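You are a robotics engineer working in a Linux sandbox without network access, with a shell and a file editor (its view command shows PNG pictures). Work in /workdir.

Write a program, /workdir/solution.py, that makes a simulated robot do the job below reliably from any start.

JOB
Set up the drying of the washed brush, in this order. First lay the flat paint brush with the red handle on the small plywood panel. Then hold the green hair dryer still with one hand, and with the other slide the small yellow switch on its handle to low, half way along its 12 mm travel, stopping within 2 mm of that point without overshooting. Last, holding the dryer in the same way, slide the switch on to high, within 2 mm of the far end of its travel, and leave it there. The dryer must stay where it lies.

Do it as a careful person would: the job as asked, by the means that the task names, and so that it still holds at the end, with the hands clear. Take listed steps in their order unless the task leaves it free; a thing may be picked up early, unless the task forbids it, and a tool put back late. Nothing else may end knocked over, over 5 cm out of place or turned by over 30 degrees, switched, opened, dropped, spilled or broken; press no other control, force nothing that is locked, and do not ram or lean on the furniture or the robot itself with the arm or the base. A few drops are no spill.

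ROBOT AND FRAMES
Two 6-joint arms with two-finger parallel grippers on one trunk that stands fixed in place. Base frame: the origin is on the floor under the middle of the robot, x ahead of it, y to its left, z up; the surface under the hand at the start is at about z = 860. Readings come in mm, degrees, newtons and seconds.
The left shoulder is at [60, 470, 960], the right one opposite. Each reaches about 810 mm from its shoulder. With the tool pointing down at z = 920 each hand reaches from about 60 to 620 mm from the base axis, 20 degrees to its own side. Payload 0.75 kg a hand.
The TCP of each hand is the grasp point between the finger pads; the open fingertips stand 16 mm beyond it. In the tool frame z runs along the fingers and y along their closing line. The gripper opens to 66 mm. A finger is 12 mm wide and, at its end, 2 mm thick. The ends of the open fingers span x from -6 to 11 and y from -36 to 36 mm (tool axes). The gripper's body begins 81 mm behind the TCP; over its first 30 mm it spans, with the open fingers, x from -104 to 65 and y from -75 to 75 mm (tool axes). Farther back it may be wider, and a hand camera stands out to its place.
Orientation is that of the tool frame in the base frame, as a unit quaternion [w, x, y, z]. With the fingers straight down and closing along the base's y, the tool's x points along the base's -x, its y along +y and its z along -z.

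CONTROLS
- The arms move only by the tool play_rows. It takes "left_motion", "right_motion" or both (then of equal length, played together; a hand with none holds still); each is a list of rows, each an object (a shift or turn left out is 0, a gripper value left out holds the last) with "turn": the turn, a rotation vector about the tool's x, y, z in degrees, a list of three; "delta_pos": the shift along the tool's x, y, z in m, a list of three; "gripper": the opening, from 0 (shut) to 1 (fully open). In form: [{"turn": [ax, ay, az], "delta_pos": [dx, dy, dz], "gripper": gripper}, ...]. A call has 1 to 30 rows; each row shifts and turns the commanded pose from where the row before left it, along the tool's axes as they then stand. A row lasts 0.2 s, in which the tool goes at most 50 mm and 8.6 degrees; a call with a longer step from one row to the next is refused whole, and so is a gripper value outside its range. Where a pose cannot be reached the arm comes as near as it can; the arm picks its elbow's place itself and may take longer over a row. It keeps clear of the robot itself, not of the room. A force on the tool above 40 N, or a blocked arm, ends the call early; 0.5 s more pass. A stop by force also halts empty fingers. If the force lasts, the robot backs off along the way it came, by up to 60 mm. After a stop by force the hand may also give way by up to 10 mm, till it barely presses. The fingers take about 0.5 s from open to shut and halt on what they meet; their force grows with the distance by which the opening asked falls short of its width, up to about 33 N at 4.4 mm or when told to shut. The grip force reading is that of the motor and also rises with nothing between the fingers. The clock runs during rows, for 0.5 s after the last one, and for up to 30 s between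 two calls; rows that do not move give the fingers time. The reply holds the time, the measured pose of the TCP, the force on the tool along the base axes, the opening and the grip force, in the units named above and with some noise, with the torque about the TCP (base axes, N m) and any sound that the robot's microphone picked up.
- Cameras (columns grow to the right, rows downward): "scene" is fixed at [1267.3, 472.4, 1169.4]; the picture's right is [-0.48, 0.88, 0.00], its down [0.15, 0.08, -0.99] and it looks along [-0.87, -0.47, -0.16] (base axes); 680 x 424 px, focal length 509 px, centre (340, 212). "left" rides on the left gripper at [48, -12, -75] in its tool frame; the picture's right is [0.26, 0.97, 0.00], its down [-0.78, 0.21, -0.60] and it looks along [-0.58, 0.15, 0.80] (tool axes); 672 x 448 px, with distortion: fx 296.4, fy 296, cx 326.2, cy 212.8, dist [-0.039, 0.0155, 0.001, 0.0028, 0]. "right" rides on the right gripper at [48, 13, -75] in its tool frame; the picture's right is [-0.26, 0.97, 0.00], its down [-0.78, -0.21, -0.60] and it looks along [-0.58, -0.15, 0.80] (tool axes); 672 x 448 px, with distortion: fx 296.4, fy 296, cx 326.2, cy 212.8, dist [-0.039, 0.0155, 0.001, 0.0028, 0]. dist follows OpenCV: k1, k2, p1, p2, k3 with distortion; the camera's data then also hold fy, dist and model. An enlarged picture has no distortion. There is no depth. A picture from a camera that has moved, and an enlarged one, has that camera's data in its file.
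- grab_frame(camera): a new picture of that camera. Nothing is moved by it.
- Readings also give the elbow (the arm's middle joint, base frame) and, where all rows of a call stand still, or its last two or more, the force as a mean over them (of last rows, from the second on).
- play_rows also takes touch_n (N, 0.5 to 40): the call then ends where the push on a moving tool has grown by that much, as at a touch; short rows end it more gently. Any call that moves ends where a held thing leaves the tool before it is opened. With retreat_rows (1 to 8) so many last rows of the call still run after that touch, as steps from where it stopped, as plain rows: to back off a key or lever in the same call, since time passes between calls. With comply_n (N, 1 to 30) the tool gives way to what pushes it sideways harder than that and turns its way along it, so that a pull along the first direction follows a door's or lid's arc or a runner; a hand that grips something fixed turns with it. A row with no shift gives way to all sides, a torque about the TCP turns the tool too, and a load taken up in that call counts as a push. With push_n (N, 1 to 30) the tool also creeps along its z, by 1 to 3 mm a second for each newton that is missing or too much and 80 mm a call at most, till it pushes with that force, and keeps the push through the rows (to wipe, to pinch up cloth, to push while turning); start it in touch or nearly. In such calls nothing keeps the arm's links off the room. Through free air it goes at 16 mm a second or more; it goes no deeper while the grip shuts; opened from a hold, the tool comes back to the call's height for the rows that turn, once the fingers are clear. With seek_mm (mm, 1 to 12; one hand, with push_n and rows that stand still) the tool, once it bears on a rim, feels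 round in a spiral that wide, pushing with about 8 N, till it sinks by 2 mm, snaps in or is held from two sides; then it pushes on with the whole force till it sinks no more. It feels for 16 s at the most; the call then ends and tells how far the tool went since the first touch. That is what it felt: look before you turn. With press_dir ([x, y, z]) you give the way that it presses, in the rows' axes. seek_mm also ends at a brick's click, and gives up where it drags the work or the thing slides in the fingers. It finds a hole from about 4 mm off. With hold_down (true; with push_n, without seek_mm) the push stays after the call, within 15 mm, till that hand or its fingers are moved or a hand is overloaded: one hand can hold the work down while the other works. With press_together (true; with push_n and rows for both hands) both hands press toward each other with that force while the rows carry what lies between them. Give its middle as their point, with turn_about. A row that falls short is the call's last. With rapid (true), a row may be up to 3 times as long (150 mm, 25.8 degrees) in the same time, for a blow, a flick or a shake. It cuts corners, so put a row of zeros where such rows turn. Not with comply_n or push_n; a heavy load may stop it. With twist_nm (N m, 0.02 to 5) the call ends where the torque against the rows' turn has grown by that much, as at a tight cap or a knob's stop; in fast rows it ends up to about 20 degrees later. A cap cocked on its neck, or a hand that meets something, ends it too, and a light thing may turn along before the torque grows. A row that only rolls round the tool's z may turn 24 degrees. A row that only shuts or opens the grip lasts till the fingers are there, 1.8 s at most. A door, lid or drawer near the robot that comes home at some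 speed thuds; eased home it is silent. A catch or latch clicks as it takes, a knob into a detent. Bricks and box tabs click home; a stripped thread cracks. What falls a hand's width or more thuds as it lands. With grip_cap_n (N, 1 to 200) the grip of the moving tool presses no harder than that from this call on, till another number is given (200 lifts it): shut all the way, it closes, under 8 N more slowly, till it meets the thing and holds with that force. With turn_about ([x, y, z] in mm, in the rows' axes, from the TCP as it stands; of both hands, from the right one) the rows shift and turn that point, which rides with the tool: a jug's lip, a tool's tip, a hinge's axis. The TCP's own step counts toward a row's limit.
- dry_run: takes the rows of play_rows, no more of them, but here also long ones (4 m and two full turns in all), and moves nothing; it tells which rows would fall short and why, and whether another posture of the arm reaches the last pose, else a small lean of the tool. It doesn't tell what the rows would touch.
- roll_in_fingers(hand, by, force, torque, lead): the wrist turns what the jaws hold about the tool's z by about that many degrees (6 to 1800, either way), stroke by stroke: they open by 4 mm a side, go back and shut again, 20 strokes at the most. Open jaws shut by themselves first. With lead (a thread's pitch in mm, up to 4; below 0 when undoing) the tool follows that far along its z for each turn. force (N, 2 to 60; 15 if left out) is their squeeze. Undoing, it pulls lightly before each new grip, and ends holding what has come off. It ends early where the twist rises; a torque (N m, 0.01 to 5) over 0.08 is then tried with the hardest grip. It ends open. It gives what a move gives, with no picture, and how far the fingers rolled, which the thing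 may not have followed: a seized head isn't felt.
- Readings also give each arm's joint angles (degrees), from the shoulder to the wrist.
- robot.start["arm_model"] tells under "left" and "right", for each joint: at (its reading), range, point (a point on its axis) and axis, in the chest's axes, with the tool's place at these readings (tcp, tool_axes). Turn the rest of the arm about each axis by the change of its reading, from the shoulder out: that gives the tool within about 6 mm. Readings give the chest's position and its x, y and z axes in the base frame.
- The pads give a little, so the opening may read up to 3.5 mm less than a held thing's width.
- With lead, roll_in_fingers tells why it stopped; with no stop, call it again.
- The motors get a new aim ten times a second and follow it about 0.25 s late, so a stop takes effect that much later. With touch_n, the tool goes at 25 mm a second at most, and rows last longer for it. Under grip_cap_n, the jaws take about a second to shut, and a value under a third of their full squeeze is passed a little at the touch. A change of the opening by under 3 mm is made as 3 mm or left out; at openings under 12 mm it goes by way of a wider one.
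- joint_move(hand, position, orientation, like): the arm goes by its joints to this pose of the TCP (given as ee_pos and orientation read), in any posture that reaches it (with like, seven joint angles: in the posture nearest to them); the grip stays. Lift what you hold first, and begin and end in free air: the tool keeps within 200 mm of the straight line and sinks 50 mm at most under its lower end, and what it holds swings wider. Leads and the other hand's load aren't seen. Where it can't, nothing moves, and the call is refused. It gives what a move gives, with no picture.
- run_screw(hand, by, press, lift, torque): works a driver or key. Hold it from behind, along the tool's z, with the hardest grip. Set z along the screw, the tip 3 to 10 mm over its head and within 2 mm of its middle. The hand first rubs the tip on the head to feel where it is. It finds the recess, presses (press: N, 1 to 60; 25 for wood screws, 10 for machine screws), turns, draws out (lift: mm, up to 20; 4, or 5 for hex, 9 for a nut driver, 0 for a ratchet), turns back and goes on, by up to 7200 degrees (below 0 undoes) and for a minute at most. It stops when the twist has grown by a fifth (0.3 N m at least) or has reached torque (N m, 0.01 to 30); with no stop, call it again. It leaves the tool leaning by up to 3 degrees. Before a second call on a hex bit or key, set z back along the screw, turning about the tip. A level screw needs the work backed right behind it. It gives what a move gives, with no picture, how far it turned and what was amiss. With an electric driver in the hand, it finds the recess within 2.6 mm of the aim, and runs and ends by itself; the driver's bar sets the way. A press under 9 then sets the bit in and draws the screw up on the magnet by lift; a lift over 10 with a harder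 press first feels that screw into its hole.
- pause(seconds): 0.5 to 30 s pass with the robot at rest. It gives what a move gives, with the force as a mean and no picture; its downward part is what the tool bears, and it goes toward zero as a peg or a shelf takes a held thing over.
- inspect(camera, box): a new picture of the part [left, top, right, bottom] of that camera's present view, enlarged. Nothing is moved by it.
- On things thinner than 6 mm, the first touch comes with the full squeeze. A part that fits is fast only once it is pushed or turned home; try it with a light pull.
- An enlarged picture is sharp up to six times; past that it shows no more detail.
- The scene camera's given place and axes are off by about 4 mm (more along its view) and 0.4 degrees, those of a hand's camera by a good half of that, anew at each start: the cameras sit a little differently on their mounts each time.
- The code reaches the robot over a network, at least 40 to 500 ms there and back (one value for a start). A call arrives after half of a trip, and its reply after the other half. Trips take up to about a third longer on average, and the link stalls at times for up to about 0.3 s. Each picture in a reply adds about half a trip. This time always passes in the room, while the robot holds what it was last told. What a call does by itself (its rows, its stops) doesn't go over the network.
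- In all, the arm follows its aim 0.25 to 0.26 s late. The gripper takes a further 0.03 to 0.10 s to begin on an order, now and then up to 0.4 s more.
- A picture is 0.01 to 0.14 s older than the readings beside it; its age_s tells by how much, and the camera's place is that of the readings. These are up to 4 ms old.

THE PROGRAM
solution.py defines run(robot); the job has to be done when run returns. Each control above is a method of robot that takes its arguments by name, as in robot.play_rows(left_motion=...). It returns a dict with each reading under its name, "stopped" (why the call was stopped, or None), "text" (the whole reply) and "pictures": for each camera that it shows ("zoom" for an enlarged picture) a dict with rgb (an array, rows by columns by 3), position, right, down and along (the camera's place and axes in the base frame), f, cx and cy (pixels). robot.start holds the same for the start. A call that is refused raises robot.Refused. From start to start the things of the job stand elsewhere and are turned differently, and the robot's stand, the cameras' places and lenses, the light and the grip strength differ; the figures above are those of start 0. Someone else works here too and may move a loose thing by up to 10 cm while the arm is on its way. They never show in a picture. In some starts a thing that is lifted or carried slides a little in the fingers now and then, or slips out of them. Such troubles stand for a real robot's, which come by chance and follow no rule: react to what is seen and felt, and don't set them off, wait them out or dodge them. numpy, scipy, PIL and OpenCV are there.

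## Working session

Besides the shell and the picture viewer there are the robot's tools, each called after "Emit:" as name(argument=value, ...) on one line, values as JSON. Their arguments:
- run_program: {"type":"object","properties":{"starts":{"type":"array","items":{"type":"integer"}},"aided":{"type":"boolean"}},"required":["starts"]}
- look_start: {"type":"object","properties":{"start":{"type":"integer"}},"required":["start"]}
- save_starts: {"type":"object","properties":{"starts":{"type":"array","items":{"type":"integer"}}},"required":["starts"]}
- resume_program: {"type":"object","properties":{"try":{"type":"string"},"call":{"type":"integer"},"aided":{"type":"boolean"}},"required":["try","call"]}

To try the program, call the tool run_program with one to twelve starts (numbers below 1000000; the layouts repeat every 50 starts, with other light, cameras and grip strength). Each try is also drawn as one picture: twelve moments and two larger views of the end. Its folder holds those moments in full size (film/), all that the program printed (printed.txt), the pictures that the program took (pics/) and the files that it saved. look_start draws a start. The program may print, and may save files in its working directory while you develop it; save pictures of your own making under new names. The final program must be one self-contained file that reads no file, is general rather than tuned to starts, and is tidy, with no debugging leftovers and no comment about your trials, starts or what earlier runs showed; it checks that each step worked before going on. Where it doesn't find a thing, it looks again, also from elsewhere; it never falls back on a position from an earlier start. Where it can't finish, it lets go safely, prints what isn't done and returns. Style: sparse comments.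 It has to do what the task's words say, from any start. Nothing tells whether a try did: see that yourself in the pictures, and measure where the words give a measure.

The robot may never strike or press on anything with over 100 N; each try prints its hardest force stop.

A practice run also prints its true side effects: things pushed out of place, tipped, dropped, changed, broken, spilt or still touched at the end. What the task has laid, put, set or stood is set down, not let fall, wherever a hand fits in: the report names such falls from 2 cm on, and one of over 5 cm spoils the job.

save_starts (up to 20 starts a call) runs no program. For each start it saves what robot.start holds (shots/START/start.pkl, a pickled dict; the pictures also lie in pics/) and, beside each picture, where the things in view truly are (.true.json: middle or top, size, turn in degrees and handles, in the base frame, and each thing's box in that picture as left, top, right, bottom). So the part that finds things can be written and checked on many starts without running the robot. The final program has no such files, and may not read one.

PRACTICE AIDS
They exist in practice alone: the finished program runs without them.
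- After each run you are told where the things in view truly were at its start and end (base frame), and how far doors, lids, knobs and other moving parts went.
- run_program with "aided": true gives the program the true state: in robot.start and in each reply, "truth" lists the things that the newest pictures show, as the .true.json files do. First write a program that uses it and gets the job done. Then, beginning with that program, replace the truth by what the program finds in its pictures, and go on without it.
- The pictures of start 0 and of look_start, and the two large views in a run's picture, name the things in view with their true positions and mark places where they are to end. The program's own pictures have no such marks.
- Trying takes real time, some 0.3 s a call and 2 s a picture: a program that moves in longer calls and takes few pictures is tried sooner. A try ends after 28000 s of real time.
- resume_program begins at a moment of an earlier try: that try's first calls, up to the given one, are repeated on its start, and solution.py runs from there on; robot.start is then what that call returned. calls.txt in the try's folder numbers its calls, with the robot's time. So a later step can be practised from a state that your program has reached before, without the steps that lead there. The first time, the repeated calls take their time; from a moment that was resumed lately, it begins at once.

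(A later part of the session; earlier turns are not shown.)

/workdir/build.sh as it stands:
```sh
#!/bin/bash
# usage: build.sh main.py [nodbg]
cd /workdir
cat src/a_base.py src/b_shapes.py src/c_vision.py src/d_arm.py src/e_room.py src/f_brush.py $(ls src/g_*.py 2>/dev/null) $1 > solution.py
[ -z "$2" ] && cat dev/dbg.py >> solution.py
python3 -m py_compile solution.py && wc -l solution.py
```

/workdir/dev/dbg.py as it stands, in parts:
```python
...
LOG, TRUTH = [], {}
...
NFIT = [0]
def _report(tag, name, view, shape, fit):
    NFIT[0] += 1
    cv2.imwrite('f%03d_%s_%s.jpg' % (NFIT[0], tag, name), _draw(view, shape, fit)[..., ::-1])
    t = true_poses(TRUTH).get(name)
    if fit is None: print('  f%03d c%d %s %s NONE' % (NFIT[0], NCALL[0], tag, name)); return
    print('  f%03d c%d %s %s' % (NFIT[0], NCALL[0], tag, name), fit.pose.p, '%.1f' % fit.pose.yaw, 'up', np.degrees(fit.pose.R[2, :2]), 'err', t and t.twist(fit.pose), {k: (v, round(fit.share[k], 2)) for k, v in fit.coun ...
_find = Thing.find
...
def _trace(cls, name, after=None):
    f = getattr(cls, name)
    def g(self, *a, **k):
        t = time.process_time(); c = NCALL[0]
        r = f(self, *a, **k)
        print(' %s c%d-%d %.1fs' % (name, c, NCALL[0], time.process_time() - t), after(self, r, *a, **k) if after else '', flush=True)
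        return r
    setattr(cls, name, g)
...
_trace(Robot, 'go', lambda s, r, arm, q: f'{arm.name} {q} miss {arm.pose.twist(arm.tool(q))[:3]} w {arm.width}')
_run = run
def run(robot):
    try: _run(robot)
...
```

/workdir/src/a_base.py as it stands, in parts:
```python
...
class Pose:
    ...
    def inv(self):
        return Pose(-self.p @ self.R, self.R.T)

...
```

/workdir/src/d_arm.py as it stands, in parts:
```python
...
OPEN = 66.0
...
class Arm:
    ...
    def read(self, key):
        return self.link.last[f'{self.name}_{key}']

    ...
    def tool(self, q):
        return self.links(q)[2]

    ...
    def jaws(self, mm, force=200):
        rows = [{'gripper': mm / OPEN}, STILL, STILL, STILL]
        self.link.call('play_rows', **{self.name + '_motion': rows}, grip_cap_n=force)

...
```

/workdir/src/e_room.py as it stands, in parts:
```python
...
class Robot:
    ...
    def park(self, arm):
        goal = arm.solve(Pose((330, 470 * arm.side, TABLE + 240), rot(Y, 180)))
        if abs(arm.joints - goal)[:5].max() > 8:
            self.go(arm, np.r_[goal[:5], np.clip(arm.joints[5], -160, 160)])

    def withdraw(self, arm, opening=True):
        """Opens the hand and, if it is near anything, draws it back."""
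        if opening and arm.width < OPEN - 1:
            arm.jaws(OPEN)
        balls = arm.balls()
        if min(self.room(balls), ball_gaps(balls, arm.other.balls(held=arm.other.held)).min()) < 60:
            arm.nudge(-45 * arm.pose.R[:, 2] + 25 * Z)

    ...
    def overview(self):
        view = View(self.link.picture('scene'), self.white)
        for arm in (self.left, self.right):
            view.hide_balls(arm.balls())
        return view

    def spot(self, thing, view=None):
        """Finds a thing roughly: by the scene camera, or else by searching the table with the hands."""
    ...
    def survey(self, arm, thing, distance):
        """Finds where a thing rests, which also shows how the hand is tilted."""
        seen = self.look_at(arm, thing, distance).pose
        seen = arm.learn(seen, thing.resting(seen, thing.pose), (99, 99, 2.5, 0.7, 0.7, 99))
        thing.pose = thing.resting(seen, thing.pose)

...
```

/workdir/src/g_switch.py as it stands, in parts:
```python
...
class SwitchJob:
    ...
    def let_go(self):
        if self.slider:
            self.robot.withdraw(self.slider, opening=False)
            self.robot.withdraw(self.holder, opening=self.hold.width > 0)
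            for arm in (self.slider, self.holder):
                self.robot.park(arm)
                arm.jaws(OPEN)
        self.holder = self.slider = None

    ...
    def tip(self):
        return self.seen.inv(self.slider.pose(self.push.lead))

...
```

```bash
cd /workdir; python3 - <<'E'
s=open('src/g_switch.py').read()
s=s.replace('''        if self.slider:
            self.robot.withdraw(self.slider, opening=False)
            self.robot.withdraw(self.holder, opening=self.hold.width > 0)
            for arm in (self.slider, self.holder):
                self.robot.park(arm)
                arm.jaws(OPEN)
''','''        if self.slider:
            for arm in (self.slider, self.holder):
                self.robot.withdraw(arm, opening=arm is self.holder and self.hold.width > 0)
                self.robot.park(arm)
                arm.jaws(OPEN)
''')
open('src/g_switch.py','w').write(s)
s=open('dev/dbg.py').read()
s=s.replace("_run = run\n",'''def _sw(s, r, *a):
    t = TRUTH.get('hair dryer switch', {}); d = TRUTH.get('hair dryer', {})
    return f"tip {s.tip()} s {s.slide:.2f} true {t.get('now')} dryer {d.get('centre')} {d.get('yaw')} {d.get('tilt')} F {np.array(s.slider.read('force')) @ s.seen.R} hold {s.holder.read('force')}"
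_trace(SwitchJob, 'watch', _sw)
_trace(SwitchJob, 'plan', lambda s, r: f'holder {s.holder.name} w {s.hold.width} cost {s.hold.cost:.1f} at {s.hold.tool.p} z {s.hold.tool.R[:, 2]} push {s.push.cost:.1f} x {s.push.R[:, 0]} z {s.push.R[:, 2]}')
_trace(SwitchJob, 'back_off')
_trace(BrushJob, 'take', lambda s, r, arm, end, seen: f'{arm.name} {end} in hand {arm.held.inv([3.7, 0, 16])}')
_run = run
''')
s=s.replace("    print('  f%03d c%d %s %s' % (NFIT[0]","    if view.f > 700 and min(fit.share.values(), default=0) > 0.8: return\n    print('  f%03d c%d %s %s' % (NFIT[0]")
open('dev/dbg.py','w').write(s)
E
cat > dev/m3.py <<'E'
def run(robot):
    r = Robot(robot)
    view = r.overview()
    for t in (r.dryer, r.panel, r.brush): r.spot(t, view)
    r.park(r.right); r.survey(r.left, r.panel, 380)
    SwitchJob(r).run()
    print('done')
E
./build.sh dev/m3.py
```

```text
1256 solution.py
```

Emit:
run_program(starts=[2], aided=true)

```text
start 2: the program ran to its end; ended at 132 s after 82 calls; force stops 0; side effects: none; picture: runs/013_start2/film.png
truly, at the start (base frame, mm): paint brush middle [502.0, -392.0, 868.0], turned -6.0 degrees; plywood painting panel middle [477.0, 322.0, 869.0], turned -26.0 degrees; hair dryer middle [437.0, -105.0, 888.0], turned -60.0 degrees; hair dryer switch middle [443.0, -147.0, 913.0], slid to -0.0 (shut 0.0, open 12.0); hair dryer impeller middle [521.0, -120.0, 905.0], turned to -0.3 degrees (shut 0.0, open 360.0)
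truly, at the end (base frame, mm): paint brush middle [502.0, -392.0, 868.0], turned -7.0 degrees; plywood painting panel middle [477.0, 322.0, 869.0], turned -26.0 degrees; hair dryer middle [438.0, -108.0, 888.0], turned -60.0 degrees; hair dryer switch middle [454.0, -143.0, 915.0], slid to 12.0 (shut 0.0, open 12.0); hair dryer impeller middle [522.0, -122.0, 906.0], turned to 247909.1 degrees (shut 0.0, open 360.0)
truly, parts that move: hair dryer switch slides from 0 (shut) to 12 (open) mm: -0 at the start, -0 to 12 on the way, 12 at the end; hair dryer impeller turns from 0 (shut) to 360 (open) degrees: -0.3 at the start, -0.3 to 247909 on the way, 247909 at the end
ryer [ 448.8 -143.4  907.8] -57.7 up [8.5 5.7] err [ 5.3  5.9 -0.7 -0.5  2.   3.2] {'yellow': (75, 0.94), 'plate': (61, 0.76), 'green': (41, 0.36)}
 watch c59-60 0.1s tip [-0.8 -7.9  2.8] s 1.73 true 1.9 dryer [438.0, -108.0, 888.0] -60.0 12 F [  2.5 -17.3  -0.4] hold [-2.0, 1.2, 2.2]
  f020 c63 fit dryer [ 448.8 -143.5  907.7] -57.7 up [8.5 5.5] err [ 5.3  5.9 -0.8 -0.7  2.1  3.2] {'yellow': (77, 0.96), 'plate': (60, 0.77), 'green': (37, 0.33)}
 watch c62-63 0.1s tip [-0.5 -6.5  2.7] s 2.93 true 3.1 dryer [438.0, -108.0, 888.0] -60.0 12 F [  1.  -13.2   0.9] hold [-1.2, 1.5, 1.8]
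  f021 c65 fit dryer [ 448.7 -143.6  907.9] -57.6 up [8.6 5.3] err [ 5.2  5.7 -0.5 -0.8  2.2  3.3] {'yellow': (77, 0.96), 'plate': (49, 0.66), 'green': (32, 0.29)}
 watch c64-65 0.1s tip [ 0.4 -4.6  2.7] s 5.00 true 5.2 dryer [438.0, -108.0, 888.0] -60.0 12 F [  2.8 -15.1  -0.5] hold [-0.7, 1.6, 2.5]
  f022 c68 fit dryer [ 448.8 -143.8  908. ] -57.6 up [8.9 5.4] err [ 5.3  5.5 -0.5 -1.1  2.   3.2] {'yellow': (77, 0.96), 'plate': (52, 0.73), 'green': (29, 0.26)}
 watch c67-68 0.1s tip [ 0.6 -2.6  2.7] s 6.91 true 7.1 dryer [438.0, -108.0, 888.0] -60.0 12 F [  3.1 -16.8  -1.5] hold [-1.1, 0.7, 2.1]
  f023 c70 fit dryer [ 448.8 -143.8  908. ] -57.6 up [8.9 5.2] err [ 5.3  5.5 -0.5 -1.2  2.2  3.2] {'yellow': (77, 0.96), 'plate': (48, 0.69), 'green': (32, 0.29)}
 watch c69-70 0.1s tip [ 0.7 -1.8  3. ] s 7.67 true 7.8 dryer [438.0, -108.0, 888.0] -60.0 12 F [  3.2 -12.5  -0.4] hold [-1.3, 0.9, 2.0]
 back_off c68-70 0.1s 
   [sound] 72 ['heard: click']
  f024 c73 fit dryer [ 448.9 -143.7  907.6] -57.7 up [8.8 5.3] err [ 5.4  5.6 -0.9 -1.1  2.2  3.2] {'yellow': (80, 1.0), 'plate': (47, 0.69), 'green': (36, 0.33)}
 watch c72-73 0.1s tip [ 0.3 -0.6  2.9] s 11.73 true 11.9 dryer [438.0, -108.0, 888.0] -60.0 12 F [  3.6 -16.3  -1.5] hold [-0.3, 1.2, 3.5]
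  f025 c75 fit dryer [ 448.8 -143.8  907.6] -57.8 up [8.9 5.4] err [ 5.3  5.6 -0.9 -1.1  2.1  3.1] {'yellow': (80, 1.0), 'plate': (48, 0.71), 'green': (29, 0.27)}
 watch c74-75 0.1s tip [0.2 0.2 3.1] s 11.80 true 12.0 dryer [438.0, -108.0, 888.0] -60.0 12 F [  2.6 -12.4  -0.1] hold [-0.9, 0.5, 2.8]
 back_off c73-75 0.1s 
 go c76-77 0.0s right [   0.   -16.5   99.8    0.    96.8 -149.1] miss [-3.8 -0.3  3.4] w 0.0
 jaws c77-78 0.0s right (66.0,) w 65.9 F 0.1
 jaws c78-79 0.0s left (66.0,) w 65.9 F 0.0
 go c80-81 0.0s left [   0.   -16.5   99.8    0.    96.8 -148.5] miss [-4.4 -2.2  4. ] w 65.9
 jaws c81-82 0.0s left (66.0,) w 65.9 F 0.0
done
```

```bash
cd /workdir; cut -c1-190 runs/013_start2/printed.txt | tail -n +4
```

```text
 go c1-2 0.0s right [  0.  -16.5  99.8   0.   96.8  38.6] miss [-2.9 -0.5  3.6] w 65.9
 go c2-3 0.0s left [-26.    6.1  63.9   0.  110.  -37.7] miss [-1.7  1.4  5.9] w 65.9
  f004 c4 find panel [468.4 320.  877.5] -25.4 up [-0.5 -0.9] err [-8.6 -2.  -0.5 -0.6  0.8  0.6] {'wood': (68, 0.96)}
 learn c4-4 0.0s left [-0.   0.1  0.   0.8 -0.5 -0. ] mount [-2.6  0.6  2.1] True
  f005 c5 find dryer [ 437.7 -142.2  915.4] -60.6 up [8.3 7.5] err [-4.8  4.2  6.9  0.6  0.5  0.6] {'yellow': (14, 1.0), 'plate': (5, 0.42), 'green': (104, 0.66)}
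 go c5-6 0.0s left [  0.  -16.5  99.8   0.   96.8 -37.8] miss [-0.6 -2.   3.9] w 65.9
 go c6-7 0.0s right [ 45.8  28.8  45.1   0.  106.1   1. ] miss [-0.7  2.  -1.5] w 65.9
  f006 c8 find dryer [ 446.1 -151.7  906.8] -58.5 up [9.7 7.2] err [ 3.6 -5.3 -1.6 -0.8  0.   2.6] {'yellow': (31, 1.0), 'plate': (64, 0.94), 'green': (169, 0.96)}
 learn c8-8 0.0s right [-0.   0.1 -0.1  1.2 -0.8  0. ] mount [ 0.4  1.5 -0.8] False
 go c8-9 0.0s right [  0.  -16.5  99.8   0.   96.8   1. ] miss [-2.9 -1.2  2.8] w 65.9
 go c9-10 0.0s left [ -60.1   34.8   38.7    1.8   76.5 -123.5] miss [ 0.2 -4.3 -3.6] w 65.9
  f007 c11 find dryer [ 447.6 -144.6  908. ] -59.0 up [9.  7.2] err [ 5.1  1.7 -0.4 -0.3  0.4  2.2] {'yellow': (30, 1.0), 'plate': (61, 0.94), 'green': (154, 0.92)}
 learn c11-11 0.0s left [-0.3 -0.   0.2  1.2 -0.1 -0.5] mount [-2.6  0.6  2.1] True
 plan c4-11 5.1s holder left w 51.5 cost 0.4 at [-109.7   79.6  -13.6] z [ 0.5 -0.2 -0.8] push 0.2 x [0.3 1.  0.1] z [ 0.   0.1 -1. ]
 go c11-12 0.0s left [ -43.2   22.1   87.7  -26.1   36.8 -149.9] miss [ 2.2  1.4 12.9] w 65.9
  f008 c13 fit dryer [ 446.2 -145.   906.3] -59.2 up [8.2 5.9] err [ 3.6  1.3 -2.2 -0.2  1.9  1.7] {'green': (69, 0.77)}
 settle c13-16 0.0s left miss [-0.4  0.1 -0.1 -0.1  0.1 -0.1] lag [-1.5  2.8  5.6]
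  f009 c17 fit dryer [ 445.1 -144.9  907.2] -59.3 up [8.9 6.2] err [ 2.6  1.4 -1.2 -0.6  1.3  1.7] {'green': (85, 0.71)}
 settle c17-20 0.0s left miss [ 0.4  0.5  0.4  0.1 -0.1  0.1] lag [-1.9  2.8  4.4]
 jaws c20-21 0.0s left (0, 16) w 56.5 F 14.2
 jaws c21-22 0.0s right (0,) w 0.0 F 22.2
 go c22-23 0.0s right [  48.3   13.1   83.3  -12.    73.7 -146.9] miss [ 0.3  3.2 -1.3] w 0.0
  f010 c24 fit dryer [ 447.1 -142.6  907.2] -58.2 up [8.  6.6] err [ 4.2  6.1 -0.3 -0.8  0.8  2.7] {'yellow': (45, 1.0), 'plate': (72, 0.99), 'green': (64, 0.79)}
  f011 c25 fit dryer [ 446.9 -142.8  908.3] -58.0 up [8.1 6.3] err [ 4.   5.9  0.8 -1.1  1.   2.8] {'yellow': (80, 1.0), 'plate': (86, 1.0), 'green': (110, 0.77)}
 watch c24-25 0.1s tip [  0.2 -27.8  95.8] s -0.09 true -0.0 dryer [437.0, -107.0, 888.0] -60.0 11 F [  3.2 -10.2  -0.9] hold [-3.7, 4.6, 3.3]
 settle c25-28 0.0s right miss [-0.5 -0.6  0.5  0.1  0.1  0. ] lag [-0.2  0.9  4.8]
  f012 c29 fit dryer [ 447.1 -142.9  907.9] -58.0 up [8.1 6.4] err [ 4.5  5.5 -0.5  0.2  1.5  3.1] {'yellow': (80, 1.0), 'plate': (77, 0.86), 'green': (95, 0.7)}
 watch c28-29 0.1s tip [ -0.4 -16.3  42.6] s -0.11 true -0.0 dryer [437.0, -107.0, 888.0] -60.0 12 F [-0.6  0.4  4.7] hold [-2.6, 3.8, 2.7]
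 settle c29-32 0.0s right miss [-0.4 -0.8  0.1  0.1  0.1 -0.2] lag [-0.4  2.9  5. ]
  f013 c33 fit dryer [ 447.6 -143.2  907.7] -58.0 up [8.2 6.5] err [ 4.1  5.2 -0.7  0.1  1.5  3.1] {'yellow': (80, 1.0), 'plate': (73, 0.8), 'green': (70, 0.58)}
 watch c32-33 0.1s tip [ -1.  -14.2  15. ] s -0.12 true -0.0 dryer [438.0, -107.0, 888.0] -60.0 12 F [-1.4  2.7  6.2] hold [-2.8, 3.3, 2.2]
 settle c33-36 0.0s right miss [-0.1  0.3  0.1  0.   0.1  0.2] lag [0.  2.3 5.3]
  f014 c37 fit dryer [ 447.8 -142.9  907.4] -58.0 up [8.5 6.4] err [ 4.2  5.4 -1.1 -0.2  1.4  3. ] {'yellow': (80, 1.0), 'plate': (68, 0.74), 'green': (47, 0.41)}
 watch c36-37 0.1s tip [  0.6 -14.    3. ] s -0.16 true -0.0 dryer [438.0, -107.0, 888.0] -60.0 12 F [0.2 2.5 5.2] hold [-1.9, 3.2, 3.0]
  f015 c44 fit dryer [ 448.1 -143.2  907.5] -58.0 up [8.6 6.2] err [ 4.6  5.2 -1.  -0.3  1.5  3. ] {'yellow': (80, 1.0), 'plate': (66, 0.8), 'green': (46, 0.41)}
 watch c43-44 0.1s tip [ -1.2 -10.9   1.4] s -0.16 true -0.0 dryer [438.0, -107.0, 888.0] -60.0 12 F [-1.3  5.6  2.1] hold [-1.7, 3.2, 2.0]
  f016 c51 fit dryer [ 447.9 -143.2  907.4] -58.0 up [8.5 6.1] err [ 4.4  6.1 -1.1 -0.4  1.7  3. ] {'yellow': (80, 1.0), 'plate': (64, 0.78), 'green': (37, 0.32)}
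 watch c50-51 0.1s tip [ 1.5 -9.7  4.7] s -0.08 true 0.1 dryer [438.0, -108.0, 888.0] -60.0 12 F [  2.9 -13.8  -2.2] hold [-0.7, 3.0, 3.2]
  f017 c55 fit dryer [ 448.4 -143.6  907.6] -57.9 up [8.4 5.9] err [ 4.9  5.7 -0.9 -0.4  1.9  3. ] {'yellow': (80, 1.0), 'plate': (61, 0.74), 'green': (37, 0.32)}
 watch c54-55 0.1s tip [-0.1 -8.3  4.8] s 1.53 true 1.7 dryer [438.0, -108.0, 888.0] -60.0 12 F [ 1.2 -4.3  4.4] hold [-1.3, 1.6, 2.4]
  f018 c57 fit dryer [ 448.3 -143.3  907.4] -57.9 up [8.4 5.8] err [ 4.8  6.  -1.1 -0.4  1.9  3.1] {'yellow': (75, 0.94), 'plate': (63, 0.78), 'green': (50, 0.44)}
 watch c56-57 0.1s tip [-0.9 -8.8  3. ] s 0.87 true 1.0 dryer [438.0, -108.0, 888.0] -60.0 12 F [  2.9 -17.3   0.4] hold [-1.3, 2.2, 2.3]
  f019 c60 fit dryer [ 448.8 -143.4  907.8] -57.7 up [8.5 5.7] err [ 5.3  5.9 -0.7 -0.5  2.   3.2] {'yellow': (75, 0.94), 'plate': (61, 0.76), 'green': (41, 0.36)}
 watch c59-60 0.1s tip [-0.8 -7.9  2.8] s 1.73 true 1.9 dryer [438.0, -108.0, 888.0] -60.0 12 F [  2.5 -17.3  -0.4] hold [-2.0, 1.2, 2.2]
  f020 c63 fit dryer [ 448.8 -143.5  907.7] -57.7 up [8.5 5.5] err [ 5.3  5.9 -0.8 -0.7  2.1  3.2] {'yellow': (77, 0.96), 'plate': (60, 0.77), 'green': (37, 0.33)}
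 watch c62-63 0.1s tip [-0.5 -6.5  2.7] s 2.93 true 3.1 dryer [438.0, -108.0, 888.0] -60.0 12 F [  1.  -13.2   0.9] hold [-1.2, 1.5, 1.8]
  f021 c65 fit dryer [ 448.7 -143.6  907.9] -57.6 up [8.6 5.3] err [ 5.2  5.7 -0.5 -0.8  2.2  3.3] {'yellow': (77, 0.96), 'plate': (49, 0.66), 'green': (32, 0.29)}
 watch c64-65 0.1s tip [ 0.4 -4.6  2.7] s 5.00 true 5.2 dryer [438.0, -108.0, 888.0] -60.0 12 F [  2.8 -15.1  -0.5] hold [-0.7, 1.6, 2.5]
  f022 c68 fit dryer [ 448.8 -143.8  908. ] -57.6 up [8.9 5.4] err [ 5.3  5.5 -0.5 -1.1  2.   3.2] {'yellow': (77, 0.96), 'plate': (52, 0.73), 'green': (29, 0.26)}
 watch c67-68 0.1s tip [ 0.6 -2.6  2.7] s 6.91 true 7.1 dryer [438.0, -108.0, 888.0] -60.0 12 F [  3.1 -16.8  -1.5] hold [-1.1, 0.7, 2.1]
  f023 c70 fit dryer [ 448.8 -143.8  908. ] -57.6 up [8.9 5.2] err [ 5.3  5.5 -0.5 -1.2  2.2  3.2] {'yellow': (77, 0.96), 'plate': (48, 0.69), 'green': (32, 0.29)}
 watch c69-70 0.1s tip [ 0.7 -1.8  3. ] s 7.67 true 7.8 dryer [438.0, -108.0, 888.0] -60.0 12 F [  3.2 -12.5  -0.4] hold [-1.3, 0.9, 2.0]
 back_off c68-70 0.1s 
   [sound] 72 ['heard: click']
  f024 c73 fit dryer [ 448.9 -143.7  907.6] -57.7 up [8.8 5.3] err [ 5.4  5.6 -0.9 -1.1  2.2  3.2] {'yellow': (80, 1.0), 'plate': (47, 0.69), 'green': (36, 0.33)}
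 watch c72-73 0.1s tip [ 0.3 -0.6  2.9] s 11.73 true 11.9 dryer [438.0, -108.0, 888.0] -60.0 12 F [  3.6 -16.3  -1.5] hold [-0.3, 1.2, 3.5]
  f025 c75 fit dryer [ 448.8 -143.8  907.6] -57.8 up [8.9 5.4] err [ 5.3  5.6 -0.9 -1.1  2.1  3.1] {'yellow': (80, 1.0), 'plate': (48, 0.71), 'green': (29, 0.27)}
 watch c74-75 0.1s tip [0.2 0.2 3.1] s 11.80 true 12.0 dryer [438.0, -108.0, 888.0] -60.0 12 F [  2.6 -12.4  -0.1] hold [-0.9, 0.5, 2.8]
 back_off c73-75 0.1s 
 go c76-77 0.0s right [   0.   -16.5   99.8    0.    96.8 -149.1] miss [-3.8 -0.3  3.4] w 0.0
 jaws c77-78 0.0s right (66.0,) w 65.9 F 0.1
 jaws c78-79 0.0s left (66.0,) w 65.9 F 0.0
 go c80-81 0.0s left [   0.   -16.5   99.8    0.    96.8 -148.5] miss [-4.4 -2.2  4. ] w 65.9
 jaws c81-82 0.0s left (66.0,) w 65.9 F 0.0
done
```

```bash
cd /workdir; ls; wc -l src/* dev/*; cat build.sh; cat src/a_base.py src/b_shapes.py
```

```text
__pycache__
build.sh
dev
pics
runs
shots
solution.py
src
src_v1
start0
   81 src/a_base.py
   75 src/b_shapes.py
  258 src/c_vision.py
  221 src/d_arm.py
  133 src/e_room.py
  186 src/f_brush.py
  216 src/g_switch.py
  134 dev/core0.py
   79 dev/dbg.py
   42 dev/e1.py
   31 dev/e2.py
   29 dev/e3.py
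    8 dev/m1.py
   25 dev/m2.py
    7 dev/m3.py
   14 dev/mont.py
   94 dev/shape.py
   11 dev/showlog.py
   30 dev/util.py
 1674 total
#!/bin/bash
# usage: build.sh main.py [nodbg]
cd /workdir
cat src/a_base.py src/b_shapes.py src/c_vision.py src/d_arm.py src/e_room.py src/f_brush.py $(ls src/g_*.py 2>/dev/null) $1 > solution.py
[ -z "$2" ] && cat dev/dbg.py >> solution.py
python3 -m py_compile solution.py && wc -l solution.py
"""Lay the brush on the panel, then hold the hair dryer and slide its switch to low and on to high."""
import itertools
import math

import cv2
import numpy as np
from scipy.spatial.transform import Rotation

TABLE = 860.0
X, Y, Z = np.eye(3)


class Failed(Exception):
    """A step didn't work; it may be tried again."""


# ---------------------------------------------------------------- geometry

def unit(v):
    return np.asarray(v, float) / np.linalg.norm(v)


def rot(axis, degrees):
    x, y, z = axis
    k = np.array([[0, -z, y], [z, 0, -x], [-y, x, 0]])
    a = math.radians(degrees)
    return np.eye(3) + math.sin(a) * k + (1 - math.cos(a)) * k @ k


def from_vector(degrees):
    size = np.linalg.norm(degrees)
    return rot(np.asarray(degrees) / size, size) if size > 1e-9 else np.eye(3)


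def to_vector(R):
    return Rotation.from_matrix(R).as_rotvec(degrees=True)


def heading(v):
    return math.degrees(math.atan2(v[1], v[0]))


def wrap(degrees):
    return (degrees + 180) % 360 - 180


class Pose:
    def __init__(self, p=(0, 0, 0), R=np.eye(3)):
        self.p, self.R = np.array(p, float), R

    def __matmul__(self, other):
        return Pose(self(other.p), self.R @ other.R)

    def __call__(self, points):
        return np.asarray(points) @ self.R.T + self.p

    @property
    def inv(self):
        return Pose(-self.p @ self.R, self.R.T)

    @property
    def yaw(self):
        return heading(self.R[:, 0])

    def shifted(self, by):
        return Pose(self.p + by, self.R)

    def back(self, mm):
        return self.shifted(-mm * self.R[:, 2])

    def twist(self, other):
        """The shift and the turn, along the base axes, that lead to the other pose."""
        return np.r_[other.p - self.p, to_vector(other.R @ self.R.T)]

    def twisted(self, by):
        return Pose(self.p + by[:3], from_vector(by[3:]) @ self.R)

    def gap(self, other):
        return np.linalg.norm(self.p - other.p), np.linalg.norm(to_vector(self.R.T @ other.R))


# ---------------------------------------------------------------- shapes: lists of (colour, layer, convex points)

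def rounded(a, b, r, n=5):
    t = np.linspace(0, np.pi / 2, n)
    return np.vstack([np.c_[sa * (a - r) + r * np.cos(t + k * np.pi / 2), sb * (b - r) + r * np.sin(t + k * np.pi / 2)]
                      for k, (sa, sb) in enumerate([(1, 1), (-1, 1), (-1, -1), (1, -1)])])


def block(xs, ys, zs):
    return np.array(list(itertools.product(xs, ys, zs)), float)


def slices(sections, axis):
    return np.vstack([np.insert(outline, axis, at, axis=1) for at, outline in sections])


# The dryer's frame lies on the handle's top, under the switch at off: y along the slide, x to the barrel's rear.
BARREL_Y, BARREL_Z = 79.0, -16.0
BARREL = [(43.5, 34.8), (29.5, 38.9), (-2.4, 40), (-23.5, 39.2), (-73.4, 29.1), (-101.8, 25.9), (-126.5, 24.5)]
SWITCH_BACK = -6.5
DRYER_SLOPE = 7.9


def dryer_shape():
    t = np.linspace(0, 2 * np.pi, 48, endpoint=False)
    rings = [(x, np.c_[BARREL_Y + r * np.cos(t), BARREL_Z + r * np.sin(t)]) for x, r in BARREL]
    section = rounded(19.1, 15.9, 11.3)
    handle = [(y, section * k + [0, -15.9]) for y, k in ((50, 1), (-20, 1), (-81.5, 1), (-89.6, 0.835), (-93, 0.45))]
    knob = [(z, rounded(6.03 - i, 6.52 - i, 2.14 - i, 4)) for z, i in ((0.9, 2.1), (1.5, 0.62), (2.9, 0), (5.9, 0),
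                                                                         (6.75, 0.16), (7.45, 0.62), (7.9, 1.3), (8.05, 2.1))]
    return [('yellow', 2, slices(knob, 2)), ('plate', 1, block((-8, 8), (-12, 26), (0, 0.8))),
            ('green', 0, slices(handle, 1))] + [('green', 3, slices(rings[a:b], 0)) for a, b in ((0, 5), (4, 6), (5, 7))]


def brush_shape():
    widths = [(-110, 2), (-107.8, 6.5), (-104.9, 9.5), (-100, 12.2), (-90.4, 13.8), (-80.7, 14.6), (-71, 14.4),
              (-61.3, 13.3), (-42, 10.4), (-29, 9.4), (-22.5, 10.6), (-13, 14.4), (-3.2, 18.8), (6.5, 21.4), (16.2, 23.2)]
    cuts = [(x, rounded(w, min(w, 7.2), min(w, 6.5), 4)) for x, w in widths]
    return [('red', 0, slices(cuts[a:b], 0)) for a, b in ((0, 9), (8, 10), (9, 11), (10, 12), (11, 15))] + [
        ('steel', 0, slices([(x, rounded(25.3, 8.3, 6)) for x in (17.5, 54)], 0)),
        ('bristle', 0, slices([(x, rounded(24.8, 6.5, 3)) for x in (54, 109)], 0))]


DRYER, BRUSH = dryer_shape(), brush_shape()
PANEL = [('wood', 0, block((-125, 125), (-100, 100), (-18, 0)))]


def fingers(width, length=25, start=0):
    """The two wedges of the gripper in the tool frame, from their tips back."""
    return [('finger', 0, np.array([[x, side * (width / 2 + y), 16 - d] for d in (start, length)
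                                    for x in (8.7 + 0.18 * d, -1.2 - 0.35 * d) for y in (0.1 * d - 0.36, 1.25 + 0.53 * d)]))
            for side in (1, -1)]


# For keeping clear, things and arms are sets of balls: rows of x, y, z, radius.
DRYER_BALLS = np.array([(x, BARREL_Y, BARREL_Z, r) for x, r in ((15, 43), (-15, 41), (-45, 36), (-72, 31), (-92, 29), (-110, 29))]
                       + [(0, y, BARREL_Z, 19) for y in range(-78, 50, 18)], float)
BRUSH_BALLS = np.array([(x, 0, 0, 12) for x in range(-100, -10, 20)] + [(x, y, 0, 12) for x in range(0, 110, 25) for y in (-15, 15)], float)
HAND_BALLS = np.array([(0, y, -88, 24) for y in (-56, -28, 0, 28, 56)] + [
    (30, 0, -112, 26), (0, 0, -122, 38), (-52, 0, -130, 28), (-88, 0, -122, 28), (0, 0, -165, 38), (0, 0, -200, 40)], float)


def moved_balls(pose, balls):
    return np.c_[pose(balls[:, :3]), balls[:, 3]]


def ball_gaps(balls, others):
    return (np.linalg.norm(balls[:, None, :3] - others[:, :3], axis=2) - others[:, 3]).min(1) - balls[:, 3]


def box_gaps(balls, pose, low, high):
    local = pose.inv(balls[:, :3])
    return np.linalg.norm(local - np.clip(local, low, high), axis=1) - balls[:, 3]
```

```bash
cd /workdir; cat src/c_vision.py
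```

```text
# ---------------------------------------------------------------- pictures

def ramp(value, low, high):
    return np.clip((value - low) / (high - low), 0, 1).astype(np.float32)


def white_of(rgb):
    """The colour of the table's paper: the bright pixels, less those as yellow as the panel."""
    pixels = cv2.blur(rgb, (5, 5))[::3, ::3].reshape(-1, 3).astype(float) + 1
    pixels = pixels[(np.log(pixels[:, 1] / pixels[:, 2]) < 0.3) & (pixels.max(1) < 250)]
    return np.median(pixels[pixels[:, 1] >= np.percentile(pixels[:, 1], 75)], axis=0)


class View:
    """A picture without distortion, with its camera and a map of how well each pixel fits each colour."""

    def __init__(self, picture, white, correction=Pose()):
        rgb, self.f, self.centre = picture['rgb'], picture['f'], np.array([picture['cx'], picture['cy']])
        if 'dist' in picture:
            lens = np.array([[self.f, 0, picture['cx']], [0, picture['fy'], picture['cy']], [0, 0, 1]])
            plain = np.array([[self.f, 0, picture['cx']], [0, self.f, picture['cy']], [0, 0, 1]])
            maps = cv2.initUndistortRectifyMap(lens, np.array(picture['dist'], float), None, plain, rgb.shape[1::-1], cv2.CV_32FC1)
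            rgb = cv2.remap(rgb, *maps, cv2.INTER_CUBIC, borderMode=cv2.BORDER_REPLICATE)
        axes = np.column_stack([picture['right'], picture['down'], picture['along']])
        self.camera = correction @ Pose(picture['position'], Rotation.from_matrix(axes).as_matrix())
        self.size = np.array(rgb.shape[1::-1])
        self.sharp = cv2.GaussianBlur(rgb.astype(np.float32), (0, 0), 0.6)
        soft = cv2.GaussianBlur(rgb.astype(np.float32), (0, 0), 1.1) / white.astype(np.float32)
        r, g, b = cv2.split(np.log(soft + 0.03))
        self.light = soft[..., 1]
        green, lit = ramp(g - r, 0.01, 0.11), ramp(soft.max(2), 0.06, 0.12)
        red = ramp(r - g, 0.25, 0.65) * ramp(g - b, 0.45, 0.3)
        self.colour = {'green': green * lit, 'plate': 1 - green, 'yellow': ramp(g - b, 0.15, 0.55), 'red': red * lit,
                       'wood': ramp(g - b, 0.08, 0.28) * ramp(r - g, 0.04, 0.14) * lit * (1 - red),
                       'bristle': ramp(self.light, 0.5, 0.2), 'finger': ramp(self.light, 0.6, 0.3)}
        self.hidden = np.zeros(rgb.shape[:2], np.uint8)

    def project(self, points):
        local = self.camera.inv(points)
        return local[..., :2] / np.maximum(local[..., 2:], 1) * self.f + self.centre

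    def on_plane(self, uv, z):
        ray = self.camera.R @ np.r_[(uv - self.centre) / self.f, 1]
        return self.camera.p + ray * (z - self.camera.p[2]) / min(ray[2], -1e-3)

    def hull(self, points):
        points = points[self.camera.inv(points)[:, 2] > 8]
        if len(points) < 3:
            return points[:0], np.zeros((0, 2))
        uv = self.project(points)
        order = cv2.convexHull(uv.astype(np.float32), returnPoints=False)[:, 0]
        return points[order], uv[order]

    def paint(self, clouds, scale=1.0):
        mask = np.zeros((self.size[::-1] * scale).astype(int), np.uint8)
        for points in clouds:
            uv = self.hull(points)[1]
            if len(uv) > 2:
                cv2.fillConvexPoly(mask, np.clip(uv * scale * 8, -2e5, 2e5).astype(np.int32), 1, shift=3)
        return mask

    def hide(self, clouds, margin):
        self.hidden |= cv2.dilate(self.paint(clouds), np.ones((2 * margin + 1,) * 2, np.uint8))

    def hide_balls(self, balls):
        for (u, v), depth, r in zip(self.project(balls[:, :3]), self.camera.inv(balls[:, :3])[:, 2], balls[:, 3]):
            if depth > r + 10:
                cv2.circle(self.hidden, (int(u), int(v)), int(self.f * (r + 3) / depth), 1, -1)

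    def box(self, points, margin):
        uv = self.project(points)
        low, high = uv.min(0), uv.max(0)
        size = self.size * np.clip(max((high - low + 2 * margin) / self.size), 1 / 6, 1)
        corner = np.clip((low + high - size) / 2, 0, self.size - size)
        return [int(v) for v in (*corner, *(corner + size))]


def sample(image, uv):
    uv = uv.astype(np.float32)
    return cv2.remap(image, uv[..., 0], uv[..., 1], cv2.INTER_LINEAR, borderMode=cv2.BORDER_REPLICATE)


def within(polygon, uv):
    if len(polygon) < 3:
        return np.zeros(len(uv), bool)
    edge, rel = np.roll(polygon, -1, 0) - polygon, uv[:, None] - polygon
    return (edge[:, 0] * rel[..., 1] - edge[:, 1] * rel[..., 0] >= 0).all(1)


def placed(shape, pose, slide=0.0):
    return [pose(points + slide * Y * (colour == 'yellow')) for colour, _, points in shape]


def outline(view, shape, pose, slide):
    """Per part, the points of its outline that ought to show, and the outline's normals in the picture."""
    hulls = [view.hull(points) for points in placed(shape, pose, slide)]
    for k, ((colour, layer, _), (corners, uv)) in enumerate(zip(shape, hulls)):
        if colour not in view.colour or len(uv) < 3:
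            continue
        edge = np.roll(uv, -1, 0) - uv
        length = np.linalg.norm(edge, axis=1) + 1e-9
        ends = np.cumsum(length)
        at = np.arange(0, ends[-1], np.clip(ends[-1] / 80, 2, 8))
        i = np.searchsorted(ends, at, 'right')
        share = (1 - (ends[i] - at) / length[i])[:, None]
        depth = view.camera.inv(corners)[:, 2:]
        j = (i + 1) % len(uv)
        share = share * depth[i] / (share * depth[i] + (1 - share) * depth[j])
        points = corners[i] + share * (corners[j] - corners[i])
        normals = np.c_[edge[i, 1], -edge[i, 0]] / length[i, None]
        pixels = view.project(points)
        keep = ((pixels > 4) & (pixels < view.size - 5)).all(1)
        keep[keep] = view.hidden[tuple(pixels[keep].round().astype(int).T[::-1])] == 0
        for m, (_, other_layer, _) in enumerate(shape):
            if m != k and (other_layer >= layer or shape[m][0] == colour):
                keep[keep] = ~within(hulls[m][1], (pixels + 1.5 * normals)[keep])
        if keep.any():
            yield colour, points[keep], normals[keep]


def find_edges(view, colour, pixels, normals, reach):
    """How far along each normal the colour ends, and whether it does."""
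    steps = np.arange(-reach - 5, reach + 5.01, 0.5)
    lines = pixels[:, None] + steps[:, None] * normals[:, None]
    total = np.cumsum(sample(view.colour[colour], lines), axis=1)
    fall = (2 * total[:, 8:-8] - total[:, :-16] - total[:, 16:]) / 8
    best = np.argmax(fall * (1 - 0.3 * (steps[8:-8] / (reach + 1)) ** 2), axis=1)
    rows = np.arange(len(pixels))[:, None]
    near = best[:, None] + 8 + np.arange(-3, 6)
    contrast = np.linalg.norm(np.gradient(sample(view.sharp, lines), axis=1), axis=2)[rows, near]
    weight = np.maximum(contrast - 0.7 * contrast.max(1, keepdims=True), 0) + 1e-9
    offset = (steps[near] * weight).sum(1) / weight.sum(1)
    covered = sample(view.hidden, (pixels + offset[:, None] * normals)[:, None])[:, 0]
    return offset, (fall[rows[:, 0], best] > 0.4) & (covered == 0)


class Fit:
    """Fits a shape's pose, and the slide of its switch, to the edges in one or more views."""

    def __init__(self, views, shape, pose, prior, reaches, slide=0.0):
        self.pose, self.slide = pose, slide
        for reach in reaches:
            self.match(views, shape, reach)
            for _ in range(3):
                self.step(prior, reach)
        self.match(views, shape, reaches[-1])

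    def match(self, views, shape, reach):
        self.pairs, hits = [], {}
        for view in views:
            for colour, points, normals in outline(view, shape, self.pose, self.slide):
                pixels, per_mm = view.project(points), view.f / view.camera.inv(points)[:, 2].mean()
                offset, found = find_edges(view, colour, pixels, normals, int(np.clip(reach * per_mm, 2, 90)))
                hits.setdefault(colour, []).extend(found & (abs(offset) < 1.5 + 0.01 * math.sqrt(view.f) * per_mm ** 0.5 + 0.15 * per_mm))
                sliding = Y * (colour == 'yellow')
                own = self.pose.inv(points[found]) - self.slide * sliding
                self.pairs.append((view, own, sliding, normals[found], (pixels + offset[:, None] * normals)[found], per_mm,
                                   {'bristle': 0.8, 'red': 0.3, 'green': 0.2, 'wood': 0.4}.get(colour, 0.08)))
        self.count = {colour: int(np.sum(hit)) for colour, hit in hits.items()}
        self.share = {colour: float(np.mean(hit)) for colour, hit in hits.items()}

    def moved(self, x):
        return self.pose.twisted(x[:6]), self.slide + x[6]

    def step(self, prior, reach):
        def errors(x):
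            pose, slide = self.moved(x)
            misses = [((view.project(pose(own + slide * sliding)) - seen) * normals).sum(1) / math.hypot(0.5, rough * per_mm, 0.15 * reach * per_mm)
                      for view, own, sliding, normals, seen, per_mm, rough in self.pairs]
            return np.concatenate(misses + [prior(pose)])

        now = errors(np.zeros(7))
        slope = np.column_stack([(errors(0.01 * e) - now) / 0.01 for e in np.eye(7)])
        n = sum(len(pair[1]) for pair in self.pairs)
        weight = np.ones(len(now))
        weight[:n] = 0.3 / (1 + (now[:n] / 2) ** 2) ** 2
        normal = slope.T @ (slope * weight[:, None]) + np.eye(7) * 0.002
        self.pose, self.slide = self.moved(-np.linalg.solve(normal, slope.T @ (weight * now)))

    def shows(self, colour, count, share=0.6):
        return self.count.get(colour, 0) >= count and self.share[colour] >= share


class Thing:
    """A thing that lies on the table: its shape, main colour, and the height, slope and rocks at which it rests."""

    def __init__(self, name, shape, colour, height, slope=0.0, rocks=(0.0,)):
        self.name, self.shape, self.colour, self.height, self.slope, self.rocks = name, shape, colour, height, slope, rocks
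        corners = np.vstack([points for _, _, points in shape])
        self.middle = (corners.min(0) + corners.max(0)) / 2
        self.pose = self.mark = None

    def lying(self, x, y, yaw, rock=None):
        rock = np.mean(self.rocks) if rock is None else rock
        return Pose((x, y, TABLE + self.height), rot(Z, yaw) @ rot(X, self.slope) @ rot(Y, -rock))

    def rock(self, pose):
        return min(self.rocks, key=lambda rock: abs(math.sin(math.radians(rock)) - pose.R[2, 0]))

    def resting(self, pose, like=None):
        """The pose of rest that is nearest to the given one, rocked like it or like another."""
        return self.lying(*pose.p[:2], heading(pose.R[:, 1]) - 90, self.rock(like or pose))

    def prior(self, tilt, height):
        def errors(pose):
            off = to_vector(self.lying(0, 0, pose.yaw).R.T @ pose.R)
            return [off[0] / tilt, off[1] / math.hypot(tilt, np.std(self.rocks)), (pose.p[2] - TABLE - self.height) / height]
        return errors

    def guesses(self, view):
        """Rough poses, best first, from the overlap of the shape with patches of its colour."""
        mask = ((view.colour[self.colour] > 0.6) & (view.hidden == 0)).astype(np.uint8)
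        mask = cv2.morphologyEx(mask, cv2.MORPH_OPEN, np.ones((3, 3), np.uint8))
        count, labels, stats, centres = cv2.connectedComponentsWithStats(cv2.dilate(mask, np.ones((7, 7), np.uint8)))
        clouds = [points[::max(1, len(points) // 50) | 1] for colour, _, points in self.shape if colour == self.colour]
        middle = np.vstack(clouds).mean(0)
        spots = {k: view.on_plane(centres[k], self.lying(0, 0, 0)(middle)[2]) for k in range(1, count) if stats[k, 4] > 120}
        spots = {k: p for k, p in spots.items() if 120 < p[0] < 900 and abs(p[1]) < 850}
        mask = mask * np.isin(labels, list(spots))
        seen = cv2.resize(mask.astype(np.float32), None, fx=0.5, fy=0.5, interpolation=cv2.INTER_AREA)
        clear = view.hidden[::2, ::2] == 0

        def overlap(x):
            pose = self.lying(x[0], x[1], x[2])
            pose = pose.shifted(-(pose.R @ middle) * [1, 1, 0])
            drawn = (view.paint([pose(points) for points in clouds], 0.5) > 0) & clear
            both = seen[drawn].sum()
            return both / (seen.sum() + drawn.sum() - both + 1), pose

        def climb(x):
            best = overlap(x)
            for size in (24, 12, 6, 3):
                for _ in range(6):
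                    steps = [sign * size * e for e in np.diag([1, 1, 0.7]) for sign in (1, -1)]
                    trial, step = max(((overlap(x + step), step) for step in steps), key=lambda t: t[0][0])
                    if trial[0] <= best[0]:
                        break
                    best, x = trial, x + step
            return best

        found = sorted((climb(np.array([*spots[k][:2], yaw])) for k in sorted(spots, key=lambda k: -stats[k, 4])[:2]
                        for yaw in range(0, 360, 45)), key=lambda f: -f[0])
        if spots and self.pose:
            found.insert(0, climb(np.array([*self.pose(middle)[:2], self.pose.yaw])))
        least = max([0.2] + [0.7 * score for score, _ in found])
        found = [pose for score, pose in found if score > least]
        return [pose for i, pose in enumerate(found) if all(pose.gap(other)[1] > 15 for other in found[:i])][:4]

    def find(self, view, tilt, height):
        fits = [Fit([view], self.shape, pose, self.prior(tilt, height), (12, 8, 5, 3, 2)) for pose in self.guesses(view)]
        fits = [fit for fit in fits if fit.shows(self.colour, 25, 0.45)]
        return max(fits, key=lambda fit: sum(fit.count.values()), default=None)


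def near(pose, mm, degrees):
    return lambda other: np.r_[(other.p - pose.p) / mm, to_vector(pose.R.T @ other.R) / degrees]
```

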